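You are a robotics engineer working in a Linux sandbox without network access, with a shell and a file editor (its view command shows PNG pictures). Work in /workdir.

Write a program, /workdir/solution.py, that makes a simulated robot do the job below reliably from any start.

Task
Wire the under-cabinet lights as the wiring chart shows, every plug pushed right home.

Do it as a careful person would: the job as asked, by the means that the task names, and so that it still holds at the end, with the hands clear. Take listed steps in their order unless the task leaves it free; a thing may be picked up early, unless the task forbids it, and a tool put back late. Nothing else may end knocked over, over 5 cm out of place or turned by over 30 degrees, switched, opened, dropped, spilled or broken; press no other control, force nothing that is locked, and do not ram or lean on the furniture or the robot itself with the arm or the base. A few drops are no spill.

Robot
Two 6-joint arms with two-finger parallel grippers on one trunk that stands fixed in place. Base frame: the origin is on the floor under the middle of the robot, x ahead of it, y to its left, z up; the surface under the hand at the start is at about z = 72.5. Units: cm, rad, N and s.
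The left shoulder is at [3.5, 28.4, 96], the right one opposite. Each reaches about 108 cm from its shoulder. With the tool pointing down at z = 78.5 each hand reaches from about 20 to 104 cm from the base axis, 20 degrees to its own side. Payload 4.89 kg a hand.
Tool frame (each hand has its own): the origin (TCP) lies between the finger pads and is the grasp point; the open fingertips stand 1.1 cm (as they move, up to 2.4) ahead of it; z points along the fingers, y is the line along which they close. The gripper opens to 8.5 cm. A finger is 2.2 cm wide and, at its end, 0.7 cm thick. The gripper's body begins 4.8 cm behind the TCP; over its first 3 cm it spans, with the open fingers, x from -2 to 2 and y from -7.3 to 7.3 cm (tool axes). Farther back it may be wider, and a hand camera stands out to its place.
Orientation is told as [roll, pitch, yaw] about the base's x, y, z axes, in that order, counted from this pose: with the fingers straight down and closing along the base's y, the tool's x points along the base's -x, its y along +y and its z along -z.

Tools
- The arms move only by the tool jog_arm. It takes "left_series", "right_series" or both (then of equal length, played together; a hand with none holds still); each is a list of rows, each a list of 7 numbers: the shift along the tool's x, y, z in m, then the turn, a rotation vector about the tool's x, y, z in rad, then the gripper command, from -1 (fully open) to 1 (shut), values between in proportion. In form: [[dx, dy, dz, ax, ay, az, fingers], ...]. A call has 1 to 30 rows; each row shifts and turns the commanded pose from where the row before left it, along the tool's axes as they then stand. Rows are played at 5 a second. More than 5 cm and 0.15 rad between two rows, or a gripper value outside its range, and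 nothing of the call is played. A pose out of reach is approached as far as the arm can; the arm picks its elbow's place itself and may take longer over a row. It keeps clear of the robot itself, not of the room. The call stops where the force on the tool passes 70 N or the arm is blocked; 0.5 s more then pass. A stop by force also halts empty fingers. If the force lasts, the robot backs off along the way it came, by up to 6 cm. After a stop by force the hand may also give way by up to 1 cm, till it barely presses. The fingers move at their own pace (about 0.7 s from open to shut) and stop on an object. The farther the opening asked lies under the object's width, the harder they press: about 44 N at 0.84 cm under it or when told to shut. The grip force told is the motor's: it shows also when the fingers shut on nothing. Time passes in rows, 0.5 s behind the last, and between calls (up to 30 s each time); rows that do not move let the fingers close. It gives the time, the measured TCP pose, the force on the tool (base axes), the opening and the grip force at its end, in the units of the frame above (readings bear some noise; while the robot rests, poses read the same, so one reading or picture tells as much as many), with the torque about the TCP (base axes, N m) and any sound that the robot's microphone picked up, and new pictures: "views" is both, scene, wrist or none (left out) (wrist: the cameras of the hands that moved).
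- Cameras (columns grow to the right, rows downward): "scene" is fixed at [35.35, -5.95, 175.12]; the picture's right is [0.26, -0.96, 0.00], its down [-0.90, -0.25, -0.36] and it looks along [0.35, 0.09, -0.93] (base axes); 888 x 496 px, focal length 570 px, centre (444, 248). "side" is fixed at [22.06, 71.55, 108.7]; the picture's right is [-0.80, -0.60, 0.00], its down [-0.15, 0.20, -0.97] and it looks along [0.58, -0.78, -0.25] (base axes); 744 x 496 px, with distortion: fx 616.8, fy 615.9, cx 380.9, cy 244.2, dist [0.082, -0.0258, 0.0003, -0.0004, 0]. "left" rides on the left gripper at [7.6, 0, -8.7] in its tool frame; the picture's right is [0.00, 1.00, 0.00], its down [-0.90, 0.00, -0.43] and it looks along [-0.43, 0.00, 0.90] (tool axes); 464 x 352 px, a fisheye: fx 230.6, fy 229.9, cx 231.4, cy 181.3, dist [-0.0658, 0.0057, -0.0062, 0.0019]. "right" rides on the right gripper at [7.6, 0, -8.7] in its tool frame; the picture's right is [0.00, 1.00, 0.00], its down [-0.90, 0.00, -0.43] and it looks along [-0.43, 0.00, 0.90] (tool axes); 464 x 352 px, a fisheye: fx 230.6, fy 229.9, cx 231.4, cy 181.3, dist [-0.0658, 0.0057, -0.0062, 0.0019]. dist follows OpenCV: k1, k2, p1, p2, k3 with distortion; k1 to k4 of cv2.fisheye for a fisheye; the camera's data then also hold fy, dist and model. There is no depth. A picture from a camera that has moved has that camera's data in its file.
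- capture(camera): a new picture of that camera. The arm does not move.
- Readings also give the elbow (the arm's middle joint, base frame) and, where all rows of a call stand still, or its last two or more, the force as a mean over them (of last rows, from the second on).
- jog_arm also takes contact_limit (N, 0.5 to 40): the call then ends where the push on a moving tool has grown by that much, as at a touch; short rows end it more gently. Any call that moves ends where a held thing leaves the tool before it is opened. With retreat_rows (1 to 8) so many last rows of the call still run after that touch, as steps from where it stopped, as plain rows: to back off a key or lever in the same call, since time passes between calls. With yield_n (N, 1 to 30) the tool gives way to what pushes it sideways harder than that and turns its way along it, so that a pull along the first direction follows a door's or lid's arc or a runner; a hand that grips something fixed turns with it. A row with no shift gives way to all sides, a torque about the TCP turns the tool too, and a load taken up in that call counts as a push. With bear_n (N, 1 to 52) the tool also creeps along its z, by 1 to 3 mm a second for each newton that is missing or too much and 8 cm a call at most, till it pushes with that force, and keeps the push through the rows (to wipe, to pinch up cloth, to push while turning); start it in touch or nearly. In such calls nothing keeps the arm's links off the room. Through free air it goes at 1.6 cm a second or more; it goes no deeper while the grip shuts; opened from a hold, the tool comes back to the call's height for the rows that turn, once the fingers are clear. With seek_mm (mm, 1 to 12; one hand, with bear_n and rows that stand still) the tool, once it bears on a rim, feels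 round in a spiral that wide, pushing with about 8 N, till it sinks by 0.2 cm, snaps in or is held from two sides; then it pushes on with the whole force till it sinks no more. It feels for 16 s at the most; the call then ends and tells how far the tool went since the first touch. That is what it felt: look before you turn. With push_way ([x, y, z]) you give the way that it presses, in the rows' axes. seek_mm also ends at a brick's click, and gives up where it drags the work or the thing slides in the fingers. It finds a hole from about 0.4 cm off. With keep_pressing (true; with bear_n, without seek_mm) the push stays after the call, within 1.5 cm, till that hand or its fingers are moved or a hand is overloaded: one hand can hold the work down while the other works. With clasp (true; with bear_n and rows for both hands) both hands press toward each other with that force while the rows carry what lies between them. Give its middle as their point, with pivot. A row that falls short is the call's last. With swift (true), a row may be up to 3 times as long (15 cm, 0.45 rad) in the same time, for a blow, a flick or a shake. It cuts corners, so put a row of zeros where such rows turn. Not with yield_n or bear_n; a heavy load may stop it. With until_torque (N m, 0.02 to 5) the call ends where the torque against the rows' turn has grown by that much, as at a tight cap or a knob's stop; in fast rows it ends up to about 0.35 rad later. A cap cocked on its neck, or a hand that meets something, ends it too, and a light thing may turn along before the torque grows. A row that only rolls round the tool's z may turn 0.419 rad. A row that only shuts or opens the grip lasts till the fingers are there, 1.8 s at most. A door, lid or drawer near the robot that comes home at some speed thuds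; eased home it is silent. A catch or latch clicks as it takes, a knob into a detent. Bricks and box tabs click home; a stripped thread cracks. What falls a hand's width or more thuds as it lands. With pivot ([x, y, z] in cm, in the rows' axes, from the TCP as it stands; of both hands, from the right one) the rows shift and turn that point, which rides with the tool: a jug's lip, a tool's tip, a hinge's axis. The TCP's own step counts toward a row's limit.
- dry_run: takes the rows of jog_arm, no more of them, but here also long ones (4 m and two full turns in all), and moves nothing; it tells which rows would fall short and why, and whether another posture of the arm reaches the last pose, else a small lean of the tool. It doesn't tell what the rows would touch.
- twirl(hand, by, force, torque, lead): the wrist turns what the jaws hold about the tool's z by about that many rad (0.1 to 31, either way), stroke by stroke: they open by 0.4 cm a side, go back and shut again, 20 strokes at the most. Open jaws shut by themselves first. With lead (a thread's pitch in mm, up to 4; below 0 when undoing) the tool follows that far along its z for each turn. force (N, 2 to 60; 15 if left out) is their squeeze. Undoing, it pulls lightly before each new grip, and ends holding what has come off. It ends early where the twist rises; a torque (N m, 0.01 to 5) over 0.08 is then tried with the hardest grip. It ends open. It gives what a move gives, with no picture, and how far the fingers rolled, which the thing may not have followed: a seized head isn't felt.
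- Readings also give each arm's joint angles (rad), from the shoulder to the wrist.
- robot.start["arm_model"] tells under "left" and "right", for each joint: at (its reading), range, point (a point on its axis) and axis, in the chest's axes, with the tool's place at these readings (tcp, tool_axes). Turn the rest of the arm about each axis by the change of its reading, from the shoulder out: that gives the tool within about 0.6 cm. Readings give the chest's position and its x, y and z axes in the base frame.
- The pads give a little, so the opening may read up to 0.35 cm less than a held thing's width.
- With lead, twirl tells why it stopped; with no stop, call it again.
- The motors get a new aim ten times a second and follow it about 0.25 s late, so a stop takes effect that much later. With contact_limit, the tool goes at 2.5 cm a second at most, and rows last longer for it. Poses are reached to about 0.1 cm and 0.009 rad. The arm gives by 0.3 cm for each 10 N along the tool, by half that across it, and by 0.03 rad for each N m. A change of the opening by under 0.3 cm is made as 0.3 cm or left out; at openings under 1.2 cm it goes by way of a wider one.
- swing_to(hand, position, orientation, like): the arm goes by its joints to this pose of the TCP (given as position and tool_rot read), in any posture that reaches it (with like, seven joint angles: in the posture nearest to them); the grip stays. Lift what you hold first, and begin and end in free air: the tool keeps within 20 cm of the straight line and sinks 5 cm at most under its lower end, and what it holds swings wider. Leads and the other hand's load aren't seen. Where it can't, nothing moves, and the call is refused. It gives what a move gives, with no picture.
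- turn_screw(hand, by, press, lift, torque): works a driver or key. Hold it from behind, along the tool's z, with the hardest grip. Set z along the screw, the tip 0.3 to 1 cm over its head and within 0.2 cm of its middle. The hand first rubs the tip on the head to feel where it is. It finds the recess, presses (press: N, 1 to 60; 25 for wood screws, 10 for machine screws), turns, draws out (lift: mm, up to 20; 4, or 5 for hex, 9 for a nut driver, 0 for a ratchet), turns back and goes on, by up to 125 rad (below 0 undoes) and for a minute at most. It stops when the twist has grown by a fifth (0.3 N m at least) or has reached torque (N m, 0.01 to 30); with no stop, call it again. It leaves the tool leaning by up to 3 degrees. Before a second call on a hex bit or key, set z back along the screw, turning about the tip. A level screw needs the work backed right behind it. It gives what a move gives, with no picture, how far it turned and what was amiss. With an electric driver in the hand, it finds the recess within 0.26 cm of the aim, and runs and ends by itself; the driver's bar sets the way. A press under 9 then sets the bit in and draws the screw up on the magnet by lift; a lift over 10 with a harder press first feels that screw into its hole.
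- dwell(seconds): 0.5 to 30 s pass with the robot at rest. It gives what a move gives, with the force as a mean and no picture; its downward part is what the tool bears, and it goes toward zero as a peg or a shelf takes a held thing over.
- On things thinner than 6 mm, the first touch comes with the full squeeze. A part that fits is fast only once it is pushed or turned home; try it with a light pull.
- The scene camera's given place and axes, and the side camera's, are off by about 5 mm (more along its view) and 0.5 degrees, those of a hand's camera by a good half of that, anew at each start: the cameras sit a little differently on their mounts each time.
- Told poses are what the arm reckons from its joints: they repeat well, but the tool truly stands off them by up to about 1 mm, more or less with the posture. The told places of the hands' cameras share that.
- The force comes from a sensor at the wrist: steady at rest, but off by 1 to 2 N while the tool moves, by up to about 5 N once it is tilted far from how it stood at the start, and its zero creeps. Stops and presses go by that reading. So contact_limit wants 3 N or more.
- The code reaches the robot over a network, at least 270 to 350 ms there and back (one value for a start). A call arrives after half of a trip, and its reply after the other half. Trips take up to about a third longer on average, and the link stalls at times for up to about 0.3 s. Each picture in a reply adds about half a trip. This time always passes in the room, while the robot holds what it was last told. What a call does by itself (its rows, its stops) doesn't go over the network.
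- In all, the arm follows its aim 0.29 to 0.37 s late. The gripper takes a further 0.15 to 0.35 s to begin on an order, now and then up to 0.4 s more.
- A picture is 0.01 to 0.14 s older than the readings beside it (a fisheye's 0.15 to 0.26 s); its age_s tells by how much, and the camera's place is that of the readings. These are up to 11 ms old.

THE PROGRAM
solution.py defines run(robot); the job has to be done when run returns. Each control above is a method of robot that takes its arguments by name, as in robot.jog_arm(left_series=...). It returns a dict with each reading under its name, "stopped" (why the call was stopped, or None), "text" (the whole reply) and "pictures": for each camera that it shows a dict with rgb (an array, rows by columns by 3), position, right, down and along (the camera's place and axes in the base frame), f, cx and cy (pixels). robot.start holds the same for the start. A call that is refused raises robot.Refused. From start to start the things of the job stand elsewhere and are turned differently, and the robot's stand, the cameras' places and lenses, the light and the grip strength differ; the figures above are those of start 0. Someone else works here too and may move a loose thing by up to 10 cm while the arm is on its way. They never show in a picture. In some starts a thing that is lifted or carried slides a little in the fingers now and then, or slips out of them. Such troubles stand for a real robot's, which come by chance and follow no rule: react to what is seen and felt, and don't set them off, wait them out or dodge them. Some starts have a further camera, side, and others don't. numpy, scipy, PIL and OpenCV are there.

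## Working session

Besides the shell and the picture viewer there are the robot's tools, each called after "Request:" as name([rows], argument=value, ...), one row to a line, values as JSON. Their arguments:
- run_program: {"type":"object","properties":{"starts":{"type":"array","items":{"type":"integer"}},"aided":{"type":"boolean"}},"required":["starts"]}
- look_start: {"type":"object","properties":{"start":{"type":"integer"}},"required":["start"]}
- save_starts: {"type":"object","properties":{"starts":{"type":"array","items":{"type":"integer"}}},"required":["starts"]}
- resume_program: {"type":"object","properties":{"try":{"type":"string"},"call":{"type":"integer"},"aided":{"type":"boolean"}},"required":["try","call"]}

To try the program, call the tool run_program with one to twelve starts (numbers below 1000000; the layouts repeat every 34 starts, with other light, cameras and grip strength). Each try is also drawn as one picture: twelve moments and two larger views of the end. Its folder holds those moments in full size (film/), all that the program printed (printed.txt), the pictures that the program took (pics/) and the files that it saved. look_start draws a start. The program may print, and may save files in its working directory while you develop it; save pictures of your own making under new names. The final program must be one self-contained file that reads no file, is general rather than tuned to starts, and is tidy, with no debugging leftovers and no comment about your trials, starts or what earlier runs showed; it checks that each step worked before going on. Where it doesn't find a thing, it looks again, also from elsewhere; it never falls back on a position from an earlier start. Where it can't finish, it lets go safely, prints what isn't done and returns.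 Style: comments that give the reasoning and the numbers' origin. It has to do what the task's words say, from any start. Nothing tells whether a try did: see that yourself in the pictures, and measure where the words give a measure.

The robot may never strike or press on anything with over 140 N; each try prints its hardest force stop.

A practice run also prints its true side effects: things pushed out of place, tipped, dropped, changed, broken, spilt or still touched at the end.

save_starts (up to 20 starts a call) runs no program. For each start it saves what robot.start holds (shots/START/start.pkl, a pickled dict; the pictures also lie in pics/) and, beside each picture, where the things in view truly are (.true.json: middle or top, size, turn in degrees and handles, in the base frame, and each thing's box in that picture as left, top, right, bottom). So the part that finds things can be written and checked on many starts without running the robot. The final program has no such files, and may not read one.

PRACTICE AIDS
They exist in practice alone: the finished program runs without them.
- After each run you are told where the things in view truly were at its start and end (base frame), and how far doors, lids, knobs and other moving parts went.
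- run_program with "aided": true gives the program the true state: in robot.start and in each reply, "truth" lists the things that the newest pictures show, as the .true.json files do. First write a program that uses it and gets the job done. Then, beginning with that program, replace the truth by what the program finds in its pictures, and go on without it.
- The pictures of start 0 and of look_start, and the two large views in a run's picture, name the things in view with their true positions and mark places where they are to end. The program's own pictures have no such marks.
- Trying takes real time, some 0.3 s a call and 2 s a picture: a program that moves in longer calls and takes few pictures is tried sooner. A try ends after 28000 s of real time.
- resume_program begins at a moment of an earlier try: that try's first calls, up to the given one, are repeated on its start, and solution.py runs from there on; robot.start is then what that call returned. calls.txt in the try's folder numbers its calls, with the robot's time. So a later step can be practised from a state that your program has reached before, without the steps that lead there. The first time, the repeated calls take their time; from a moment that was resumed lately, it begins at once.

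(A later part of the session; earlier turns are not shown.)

View /workdir/tmp/a.png

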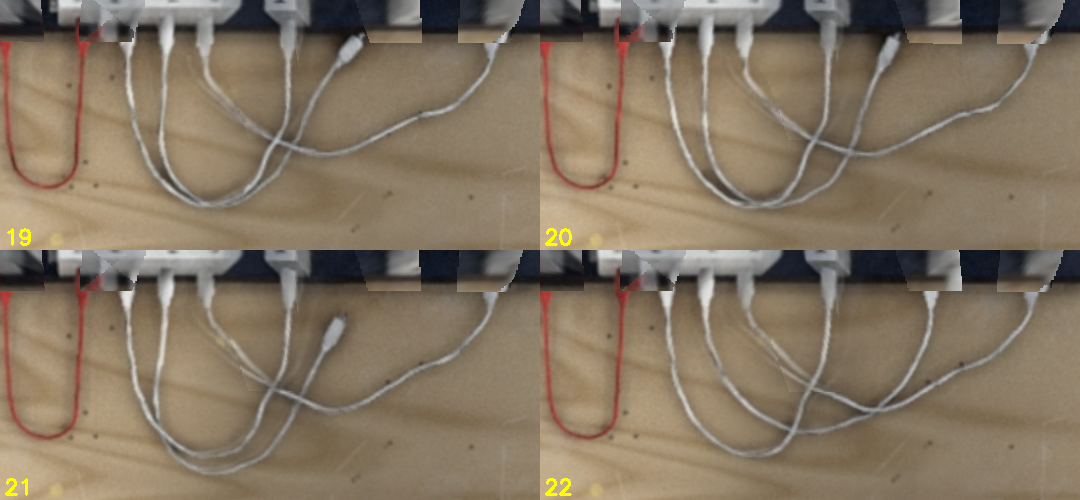

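Request:
run_program(starts=[850016,850018,850020,850021,850024,850025,850027,850029,850030,850032,850033])

```text
start 850016: the program ran to its end; ended at 705 s after 293 calls; force stops 0; side effects: none; picture: runs/032_start850016/film.png
truly, at the start (base frame, cm): black lead middle [64.6, 27.7, 72.8]; black plug middle [73.7, 25.3, 73.1], turned -123.0 degrees; black plug middle [70.4, 20.3, 73.1], turned -123.0 degrees; red lead middle [70.4, 12.1, 72.7]; red plug middle [76.5, 19.5, 73.1], turned -58.0 degrees; red plug middle [79.7, 14.4, 73.1], turned -58.0 degrees; white lead middle [67.9, 0.4, 72.8]; white plug middle [77.6, 7.2, 73.1], turned -80.0 degrees; white plug middle [79.4, -2.6, 73.1], turned -80.0 degrees; white lead middle [65.8, -7.1, 72.7]; white plug middle [74.3, 1.3, 73.1], turned -70.0 degrees; white plug middle [77.7, -8.1, 73.1], turned -70.0 degrees; white lead middle [68.7, -28.4, 72.7]; white plug middle [80.2, -25.6, 73.1], turned -102.0 degrees; white plug middle [78.2, -35.4, 73.1], turned -102.0 degrees
truly, at the end (base frame, cm): black lead middle [78.0, 20.4, 74.2]; black plug middle [86.7, 24.1, 75.7], turned -90.0 degrees; black plug middle [86.7, 16.5, 75.7], turned -90.0 degrees; red lead middle [77.8, 8.8, 74.2]; red plug middle [86.7, 12.5, 75.7], turned -90.0 degrees; red plug middle [86.7, 5.3, 75.7], turned -90.0 degrees; white lead middle [77.1, -9.1, 73.8]; white plug middle [86.7, 1.1, 75.7], turned -90.0 degrees; white plug middle [86.7, -16.5, 75.7], turned -90.0 degrees; white lead middle [77.6, -13.6, 74.2]; white plug middle [86.7, -2.5, 75.7], turned -90.0 degrees; white plug middle [86.7, -26.0, 75.7], turned -90.0 degrees; white lead middle [79.3, -20.8, 74.0]; white plug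 middle [86.7, -6.1, 75.7], turned -90.0 degrees; white plug middle [86.7, -35.5, 75.7], turned -91.0 degrees; wiring chart middle [114.8, -3.5, 85.8], turned -84.0 degrees
All five leads are plugged in as the chart shows.

start 850018: the program ran to its end; ended at 865 s after 371 calls; force stops 0; side effects: none; picture: runs/032_start850018/film.png
truly, at the start (base frame, cm): black lead middle [66.3, 27.0, 72.8]; black plug middle [75.6, 27.8, 73.1], turned -104.0 degrees; black plug middle [74.2, 21.9, 73.1], turned -104.0 degrees; red lead middle [69.7, 9.5, 72.7]; red plug middle [79.1, 11.4, 73.1], turned -97.0 degrees; red plug middle [78.4, 5.5, 73.1], turned -97.0 degrees; white lead middle [63.5, -1.9, 72.7]; white plug middle [75.3, -1.4, 73.1], turned -112.0 degrees; white plug middle [71.6, -10.6, 73.1], turned -112.0 degrees; white lead middle [67.1, -17.0, 72.8]; white plug middle [78.5, -13.4, 73.1], turned -98.0 degrees; white plug middle [77.1, -23.4, 73.1], turned -98.0 degrees; white lead middle [58.1, -21.9, 72.7]; white plug middle [69.7, -19.4, 73.1], turned -104.0 degrees; white plug middle [67.6, -29.1, 73.1], turned -103.0 degrees
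truly, at the end (base frame, cm): black lead middle [73.1, 15.2, 74.2]; black plug middle [81.7, 19.1, 75.7], turned -90.0 degrees; black plug middle [81.7, 11.5, 75.7], turned -90.0 degrees; red lead middle [72.8, 4.0, 74.2]; red plug middle [81.7, 7.5, 75.7], turned -90.0 degrees; red plug middle [81.7, 0.3, 75.7], turned -90.0 degrees; white lead middle [71.6, -12.5, 74.0]; white plug middle [81.7, -3.9, 75.7], turned -90.0 degrees; white plug middle [81.7, -21.5, 75.7], turned -90.0 degrees; white lead middle [72.5, -19.0, 74.2]; white plug middle [81.7, -7.5, 75.7], turned -90.0 degrees; white plug middle [81.7, -31.0, 75.7], turned -90.0 degrees; white lead middle [74.3, -25.8, 73.9]; white plug middle [81.7, -11.1, 75.7], turned -90.0 degrees; white plug middle [81.7, -40.5, 75.7], turned -91.0 degrees; wiring chart middle [108.2, -12.5, 85.8], turned -96.0 degrees
Trying again: the fingers did not close on it alone.
All five leads are plugged in as the chart shows.

start 850020: the program ran to its end; ended at 671 s after 290 calls; force stops 0; side effects: none; picture: runs/032_start850020/film.png
truly, at the start (base frame, cm): black lead middle [73.8, 29.5, 72.8]; black plug middle [83.1, 30.7, 73.1], turned -102.0 degrees; black plug middle [81.9, 24.8, 73.1], turned -102.0 degrees; red lead middle [72.1, 17.5, 72.7]; red plug middle [81.7, 17.6, 73.1], turned -108.0 degrees; red plug middle [79.9, 11.9, 73.1], turned -108.0 degrees; white lead middle [68.4, -3.0, 72.7]; white plug middle [76.6, 5.8, 73.1], turned -67.0 degrees; white plug middle [80.2, -3.5, 73.1], turned -66.0 degrees; white lead middle [64.7, -12.7, 72.8]; white plug middle [75.7, -9.2, 73.1], turned -94.0 degrees; white plug middle [75.2, -18.2, 73.1], turned -95.0 degrees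; white lead middle [69.8, -26.1, 72.7]; white plug middle [81.7, -25.6, 73.1], turned -113.0 degrees; white plug middle [77.8, -34.8, 73.1], turned -113.0 degrees
truly, at the end (base frame, cm): black lead middle [78.1, 20.2, 74.2]; black plug middle [86.7, 24.1, 75.7], turned -90.0 degrees; black plug middle [86.7, 16.5, 75.7], turned -90.0 degrees; red lead middle [77.8, 8.8, 74.2]; red plug middle [86.7, 12.5, 75.7], turned -90.0 degrees; red plug middle [86.7, 5.3, 75.7], turned -90.0 degrees; white lead middle [76.6, -7.8, 73.9]; white plug middle [86.7, 1.1, 75.7], turned -90.0 degrees; white plug middle [86.7, -16.5, 75.7], turned -90.0 degrees; white lead middle [77.5, -14.1, 74.0]; white plug middle [86.7, -2.5, 75.7], turned -90.0 degrees; white plug middle [86.7, -26.0, 75.7], turned -90.0 degrees; white lead middle [79.2, -20.9, 74.4]; white plug middle [86.7, -6.1, 75.7], turned -90.0 degrees; white plug middle [86.7, -35.5, 75.7], turned -91.0 degrees; wiring chart middle [111.9, 4.3, 85.8], turned -87.0 degrees
All five leads are plugged in as the chart shows.

start 850021: the program ran to its end; ended at 716 s after 311 calls; force stops 0; side effects: none; picture: runs/032_start850021/film.png
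truly, at the start (base frame, cm): black lead middle [64.8, 25.4, 72.8]; black plug middle [71.7, 31.8, 73.1], turned -66.0 degrees; black plug middle [74.1, 26.3, 73.1], turned -66.0 degrees; red lead middle [59.0, 14.5, 72.7]; red plug middle [68.4, 12.6, 73.1], turned -120.0 degrees; red plug middle [65.5, 7.4, 73.1], turned -120.0 degrees; white lead middle [65.3, 8.2, 72.9]; white plug middle [74.8, 14.2, 73.1], turned -79.0 degrees; white plug middle [76.7, 4.5, 73.1], turned -79.0 degrees; white lead middle [62.0, -9.4, 72.7]; white plug middle [71.5, -2.3, 73.1], turned -78.0 degrees; white plug middle [73.6, -12.1, 73.1], turned -78.0 degrees; white lead middle [61.0, -31.9, 72.7]; white plug middle [70.8, -25.2, 73.1], turned -81.0 degrees; white plug middle [72.4, -35.0, 73.1], turned -81.0 degrees
truly, at the end (base frame, cm): black lead middle [73.1, 20.2, 74.2]; black plug middle [81.7, 24.1, 75.7], turned -90.0 degrees; black plug middle [81.7, 16.5, 75.7], turned -90.0 degrees; red lead middle [72.8, 9.0, 74.2]; red plug middle [81.7, 12.5, 75.7], turned -90.0 degrees; red plug middle [81.7, 5.3, 75.7], turned -90.0 degrees; white lead middle [72.2, -9.0, 74.0]; white plug middle [81.7, 1.1, 75.7], turned -90.0 degrees; white plug middle [81.7, -16.5, 75.7], turned -90.0 degrees; white lead middle [73.1, -12.6, 74.2]; white plug middle [81.7, -2.5, 75.7], turned -90.0 degrees; white plug middle [81.7, -26.0, 75.7], turned -90.0 degrees; white lead middle [74.2, -20.9, 74.2]; white plug middle [81.7, -6.2, 75.7], turned -89.0 degrees; white plug middle [81.7, -35.5, 75.7], turned -91.0 degrees; wiring chart middle [109.0, -13.4, 85.8], turned -84.0 degrees
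All five leads are plugged in as the chart shows.

start 850024: the program ran to its end; ended at 652 s after 288 calls; force stops 0; side effects: none; picture: runs/032_start850024/film.png
truly, at the start (base frame, cm): black lead middle [71.9, 33.3, 72.8]; black plug middle [79.9, 38.2, 73.1], turned -78.0 degrees; black plug middle [81.2, 32.3, 73.1], turned -78.0 degrees; red lead middle [67.5, 16.9, 72.7]; red plug middle [74.9, 23.1, 73.1], turned -69.0 degrees; red plug middle [77.1, 17.5, 73.1], turned -69.0 degrees; white lead middle [67.7, -7.3, 72.8]; white plug middle [77.5, -0.7, 73.1], turned -81.0 degrees; white plug middle [79.2, -10.5, 73.1], turned -81.0 degrees; white lead middle [72.1, -1.1, 72.7]; white plug middle [82.0, 5.5, 73.1], turned -81.0 degrees; white plug middle [83.6, -4.4, 73.1], turned -81.0 degrees; white lead middle [71.7, -19.5, 72.7]; white plug middle [83.2, -16.7, 73.1], turned -101.0 degrees; white plug middle [81.2, -26.5, 73.1], turned -101.0 degrees
truly, at the end (base frame, cm): black lead middle [78.1, 25.2, 74.2]; black plug middle [86.7, 29.1, 75.7], turned -90.0 degrees; black plug middle [86.7, 21.5, 75.7], turned -90.0 degrees; red lead middle [77.8, 13.8, 74.2]; red plug middle [86.7, 17.5, 75.7], turned -90.0 degrees; red plug middle [86.7, 10.3, 75.7], turned -90.0 degrees; white lead middle [77.5, -9.3, 74.1]; white plug middle [86.7, 2.5, 75.7], turned -90.0 degrees; white plug middle [86.7, -21.0, 75.7], turned -90.0 degrees; white lead middle [76.6, -2.5, 73.9]; white plug middle [86.7, 6.1, 75.7], turned -90.0 degrees; white plug middle [86.6, -11.5, 75.7], turned -90.0 degrees; white lead middle [79.2, -15.9, 74.3]; white plug middle [86.7, -1.1, 75.7], turned -90.0 degrees; white plug middle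 [86.7, -30.5, 75.7], turned -91.0 degrees; wiring chart middle [116.3, 0.9, 85.8], turned -97.0 degrees
All five leads are plugged in as the chart shows.

start 850025: the program ran to its end; ended at 838 s after 343 calls; force stops 0; side effects: none; picture: runs/032_start850025/film.png
truly, at the start (base frame, cm): black lead middle [71.5, 20.0, 72.8]; black plug middle [79.4, 25.0, 73.1], turned -77.0 degrees; black plug middle [80.8, 19.1, 73.1], turned -77.0 degrees; red lead middle [61.8, 0.4, 72.8]; red plug middle [71.4, 1.3, 73.2], turned -104.0 degrees; red plug middle [70.0, -4.6, 73.2], turned -102.0 degrees; white lead middle [71.2, -1.3, 72.7]; white plug middle [81.2, 5.2, 73.1], turned -82.0 degrees; white plug middle [82.5, -4.7, 73.1], turned -82.0 degrees; white lead middle [66.5, -26.1, 72.8]; white plug middle [73.5, -16.5, 73.1], turned -59.0 degrees; white plug middle [78.4, -25.2, 73.1], turned -64.0 degrees; white lead middle [58.4, -30.9, 72.4]; white plug middle [69.6, -27.4, 73.1], turned -97.0 degrees; white plug middle [68.4, -37.1, 73.1], turned -97.0 degrees
truly, at the end (base frame, cm): black lead middle [78.0, 15.2, 74.2]; black plug middle [86.7, 19.1, 75.7], turned -89.0 degrees; black plug middle [86.7, 11.5, 75.7], turned -90.0 degrees; red lead middle [78.2, 2.0, 74.2]; red plug middle [86.7, 7.5, 75.7], turned -90.0 degrees; red plug middle [86.7, 0.3, 75.7], turned -89.0 degrees; white lead middle [77.2, -10.5, 74.1]; white plug middle [86.7, -3.9, 75.7], turned -90.0 degrees; white plug middle [86.7, -21.5, 75.7], turned -90.0 degrees; white lead middle [77.5, -19.3, 73.9]; white plug middle [86.7, -7.5, 75.7], turned -89.0 degrees; white plug middle [86.7, -31.0, 75.7], turned -90.0 degrees; white lead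 middle [79.3, -25.8, 74.0]; white plug middle [86.7, -11.1, 75.7], turned -90.0 degrees; white plug middle [86.7, -40.5, 75.7], turned -90.0 degrees; wiring chart middle [114.0, -9.0, 85.8], turned -84.0 degrees
All five leads are plugged in as the chart shows.

start 850027: the program ran to its end; ended at 741 s after 314 calls; force stops 0; side effects: none; picture: runs/032_start850027/film.png
truly, at the start (base frame, cm): black lead middle [66.6, 15.6, 72.8]; black plug middle [74.4, 20.9, 73.1], turned -74.0 degrees; black plug middle [76.0, 15.2, 73.1], turned -74.0 degrees; red lead middle [63.0, 6.9, 72.7]; red plug middle [72.6, 6.8, 73.1], turned -109.0 degrees; red plug middle [70.6, 1.1, 73.1], turned -109.0 degrees; white lead middle [64.7, -16.2, 72.7]; white plug middle [76.5, -15.1, 73.1], turned -110.0 degrees; white plug middle [73.2, -24.5, 73.1], turned -110.0 degrees; white lead middle [64.6, -16.5, 73.0]; white plug middle [74.3, -10.7, 73.1], turned -80.0 degrees; white plug middle [76.0, -20.5, 73.1], turned -80.0 degrees; white lead middle [53.6, -22.7, 72.4]; white plug middle [65.4, -23.7, 73.1], turned -119.0 degrees; white plug middle [60.6, -32.3, 73.1], turned -119.0 degrees
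truly, at the end (base frame, cm): black lead middle [73.1, 10.2, 74.2]; black plug middle [81.7, 14.1, 75.7], turned -90.0 degrees; black plug middle [81.7, 6.5, 75.7], turned -90.0 degrees; red lead middle [72.8, -1.3, 74.2]; red plug middle [81.7, 2.5, 75.7], turned -90.0 degrees; red plug middle [81.7, -4.7, 75.7], turned -90.0 degrees; white lead middle [72.5, -24.2, 73.9]; white plug middle [81.7, -12.6, 75.7], turned -89.0 degrees; white plug middle [81.7, -36.0, 75.7], turned -90.0 degrees; white lead middle [71.7, -17.0, 74.0]; white plug middle [81.7, -8.9, 75.7], turned -90.0 degrees; white plug middle [81.7, -26.5, 75.7], turned -90.0 degrees; white lead middle [74.1, -30.7, 74.6]; white plug middle [81.7, -16.2, 75.7], turned -89.0 degrees; white plug middle [81.7, -45.5, 75.7], turned -91.0 degrees; wiring chart middle [109.9, -10.7, 85.8], turned -98.0 degrees
All five leads are plugged in as the chart shows.

start 850029: the program ran to its end; ended at 750 s after 314 calls; force stops 0; side effects: none; picture: runs/032_start850029/film.png
truly, at the start (base frame, cm): black lead middle [62.5, 23.0, 72.7]; black plug middle [71.2, 26.3, 73.1], turned -88.0 degrees; black plug middle [71.5, 20.4, 73.1], turned -88.0 degrees; red lead middle [73.3, 10.7, 72.7]; red plug middle [82.1, 14.8, 73.1], turned -83.0 degrees; red plug middle [82.7, 8.8, 73.1], turned -83.0 degrees; white lead middle [69.6, -13.8, 72.7]; white plug middle [77.7, -5.1, 73.1], turned -72.0 degrees; white plug middle [81.5, -14.4, 73.1], turned -68.0 degrees; white lead middle [64.4, -5.5, 72.8]; white plug middle [76.4, -0.2, 73.1], turned -89.0 degrees; white plug middle [73.7, -12.1, 73.1], turned -94.0 degrees; white lead middle [71.1, -25.9, 72.7]; white plug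 middle [82.4, -22.3, 73.1], turned -97.0 degrees; white plug middle [81.1, -32.2, 73.1], turned -97.0 degrees
truly, at the end (base frame, cm): black lead middle [78.0, 20.4, 74.2]; black plug middle [86.7, 24.1, 75.7], turned -90.0 degrees; black plug middle [86.6, 16.5, 75.7], turned -91.0 degrees; red lead middle [77.8, 8.8, 74.2]; red plug middle [86.7, 12.5, 75.7], turned -90.0 degrees; red plug middle [86.7, 5.3, 75.7], turned -90.0 degrees; white lead middle [77.6, -14.3, 73.9]; white plug middle [86.7, -2.5, 75.7], turned -90.0 degrees; white plug middle [86.7, -26.0, 75.7], turned -90.0 degrees; white lead middle [76.6, -7.6, 74.0]; white plug middle [86.7, 1.1, 75.7], turned -90.0 degrees; white plug middle [86.7, -16.5, 75.7], turned -90.0 degrees; white lead middle [79.0, -20.7, 74.5]; white plug middle [86.7, -6.1, 75.7], turned -89.0 degrees; white plug middle [86.7, -35.5, 75.7], turned -91.0 degrees; wiring chart middle [118.1, 3.5, 85.8], turned -89.0 degrees
Trying again: the fingers did not close on it alone.
All five leads are plugged in as the chart shows.

start 850030: the program ran to its end; ended at 722 s after 313 calls; force stops 0; side effects: none; picture: runs/032_start850030/film.png
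truly, at the start (base frame, cm): black lead middle [65.4, 35.7, 72.8]; black plug middle [74.8, 36.0, 73.1], turned -107.0 degrees; black plug middle [73.0, 30.2, 73.1], turned -107.0 degrees; red lead middle [67.3, 18.0, 72.7]; red plug middle [76.5, 20.7, 73.1], turned -92.0 degrees; red plug middle [76.3, 14.7, 73.1], turned -92.0 degrees; white lead middle [63.5, 1.4, 72.8]; white plug middle [72.7, 8.8, 73.1], turned -76.0 degrees; white plug middle [75.1, -1.0, 73.1], turned -76.0 degrees; white lead middle [61.7, -1.8, 72.7]; white plug middle [72.7, 2.6, 73.1], turned -93.0 degrees; white plug middle [72.1, -7.4, 73.1], turned -93.0 degrees; white lead middle [65.6, -25.2, 72.7]; white plug middle [75.0, -18.0, 73.1], turned -77.0 degrees; white plug middle [77.2, -27.7, 73.1], turned -77.0 degrees
truly, at the end (base frame, cm): black lead middle [73.1, 25.6, 74.1]; black plug middle [81.7, 29.1, 75.7], turned -90.0 degrees; black plug middle [81.7, 21.5, 75.7], turned -90.0 degrees; red lead middle [72.8, 13.9, 74.1]; red plug middle [81.7, 17.5, 75.7], turned -90.0 degrees; red plug middle [81.7, 10.3, 75.7], turned -90.0 degrees; white lead middle [71.6, -3.0, 74.0]; white plug middle [81.7, 6.1, 75.7], turned -90.0 degrees; white plug middle [81.7, -11.5, 75.7], turned -90.0 degrees; white lead middle [72.5, -9.2, 74.0]; white plug middle [81.7, 2.5, 75.7], turned -90.0 degrees; white plug middle [81.7, -21.0, 75.7], turned -91.0 degrees; white lead middle [74.3, -15.9, 74.0]; white plug middle [81.7, -1.1, 75.7], turned -90.0 degrees; white plug middle [81.7, -30.5, 75.7], turned -90.0 degrees; wiring chart middle [107.5, -2.6, 85.8], turned -88.0 degrees
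All five leads are plugged in as the chart shows.

start 850032: the program ran to its end; ended at 757 s after 318 calls; force stops 0; side effects: none; picture: runs/032_start850032/film.png
truly, at the start (base frame, cm): black lead middle [65.1, 31.3, 72.8]; black plug middle [73.3, 35.9, 73.1], turned -79.0 degrees; black plug middle [74.4, 30.0, 73.1], turned -79.0 degrees; red lead middle [57.8, 12.8, 72.9]; red plug middle [65.7, 18.1, 73.1], turned -75.0 degrees; red plug middle [67.4, 12.4, 73.1], turned -76.0 degrees; white lead middle [66.3, 10.8, 72.7]; white plug middle [76.8, 16.3, 73.1], turned -87.0 degrees; white plug middle [77.3, 6.4, 73.1], turned -88.0 degrees; white lead middle [56.2, 2.7, 72.7]; white plug middle [67.9, 4.2, 73.1], turned -103.0 degrees; white plug middle [65.2, -4.9, 73.1], turned -107.0 degrees; white lead middle [57.8, -21.0, 72.7]; white plug middle [64.0, -10.9, 73.1], turned -57.0 degrees; white plug middle [69.5, -19.3, 73.1], turned -57.0 degrees
truly, at the end (base frame, cm): black lead middle [73.1, 25.2, 74.2]; black plug middle [81.7, 29.1, 75.7], turned -90.0 degrees; black plug middle [81.7, 21.5, 75.7], turned -90.0 degrees; red lead middle [72.7, 14.0, 74.3]; red plug middle [81.7, 17.5, 75.7], turned -90.0 degrees; red plug middle [81.6, 10.3, 75.8], turned -91.0 degrees; white lead middle [71.6, -2.6, 74.0]; white plug middle [81.7, 6.1, 75.7], turned -91.0 degrees; white plug middle [81.7, -11.5, 75.7], turned -90.0 degrees; white lead middle [72.5, -9.4, 74.0]; white plug middle [81.7, 2.5, 75.7], turned -90.0 degrees; white plug middle [81.7, -21.0, 75.7], turned -90.0 degrees; white lead middle [74.3, -15.9, 74.0]; white plug middle [81.7, -1.1, 75.7], turned -90.0 degrees; white plug middle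 [81.7, -30.5, 75.7], turned -90.0 degrees; wiring chart middle [109.5, -5.7, 85.8], turned -100.0 degrees
Trying again: a finger came down on something.
All five leads are plugged in as the chart shows.

start 850033: the program ran to its end; ended at 718 s after 310 calls; force stops 0; side effects: none; picture: runs/032_start850033/film.png
truly, at the start (base frame, cm): black lead middle [65.2, 5.6, 72.9]; black plug middle [73.9, 9.1, 73.1], turned -87.0 degrees; black plug middle [74.2, 3.1, 73.2], turned -87.0 degrees; red lead middle [73.3, 2.5, 72.7]; red plug middle [82.5, 5.2, 73.1], turned -92.0 degrees; red plug middle [82.3, -0.8, 73.1], turned -92.0 degrees; white lead middle [68.1, -8.4, 72.8]; white plug middle [80.1, -5.9, 73.1], turned -97.0 degrees; white plug middle [77.0, -15.6, 73.1], turned -102.0 degrees; white lead middle [67.8, -19.1, 72.7]; white plug middle [79.6, -20.9, 73.1], turned -119.0 degrees; white plug middle [74.1, -29.2, 73.1], turned -123.0 degrees; white lead middle [65.3, -40.0, 72.7]; white plug middle [76.0, -34.8, 73.1], turned -89.0 degrees; white plug middle [76.2, -44.8, 73.1], turned -89.0 degrees
truly, at the end (base frame, cm): black lead middle [78.0, 10.3, 74.2]; black plug middle [86.7, 14.1, 75.7], turned -90.0 degrees; black plug middle [86.7, 6.5, 75.8], turned -90.0 degrees; red lead middle [77.8, -1.2, 74.2]; red plug middle [86.7, 2.5, 75.7], turned -90.0 degrees; red plug middle [86.7, -4.7, 75.7], turned -90.0 degrees; white lead middle [76.6, -17.7, 73.9]; white plug middle [86.7, -8.9, 75.7], turned -90.0 degrees; white plug middle [86.7, -26.5, 75.7], turned -90.0 degrees; white lead middle [77.5, -24.2, 73.9]; white plug middle [86.7, -12.5, 75.7], turned -90.0 degrees; white plug middle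 [86.7, -36.0, 75.7], turned -90.0 degrees; white lead middle [79.1, -30.8, 74.6]; white plug middle [86.7, -16.1, 75.7], turned -90.0 degrees; white plug middle [86.7, -45.5, 75.7], turned -91.0 degrees; wiring chart middle [114.8, -7.1, 85.8], turned -97.0 degrees
All five leads are plugged in as the chart shows.
```

```bash
cd /workdir && cmp solution.py tmp/final_v2.py && cmp solution.py runs/032_start850033/solution.py && echo "solution.py is the tested file"; grep -h "Trying\|Stopped" runs/03[012]_*/printed.txt | sort | uniq -c; echo "tries with a retry: $(grep -l Trying runs/03[012]_*/printed.txt | wc -l)"; grep -l "All five" runs/03[012]_*/printed.txt | wc -l
```

```text
solution.py is the tested file
      4 Trying again: a finger came down on something.
      7 Trying again: the fingers did not close on it alone.
      1 Trying again: the plug did not go into LIGHT 2.
      1 Trying again: the plug or its cord is caught.
tries with a retry: 9
34
```

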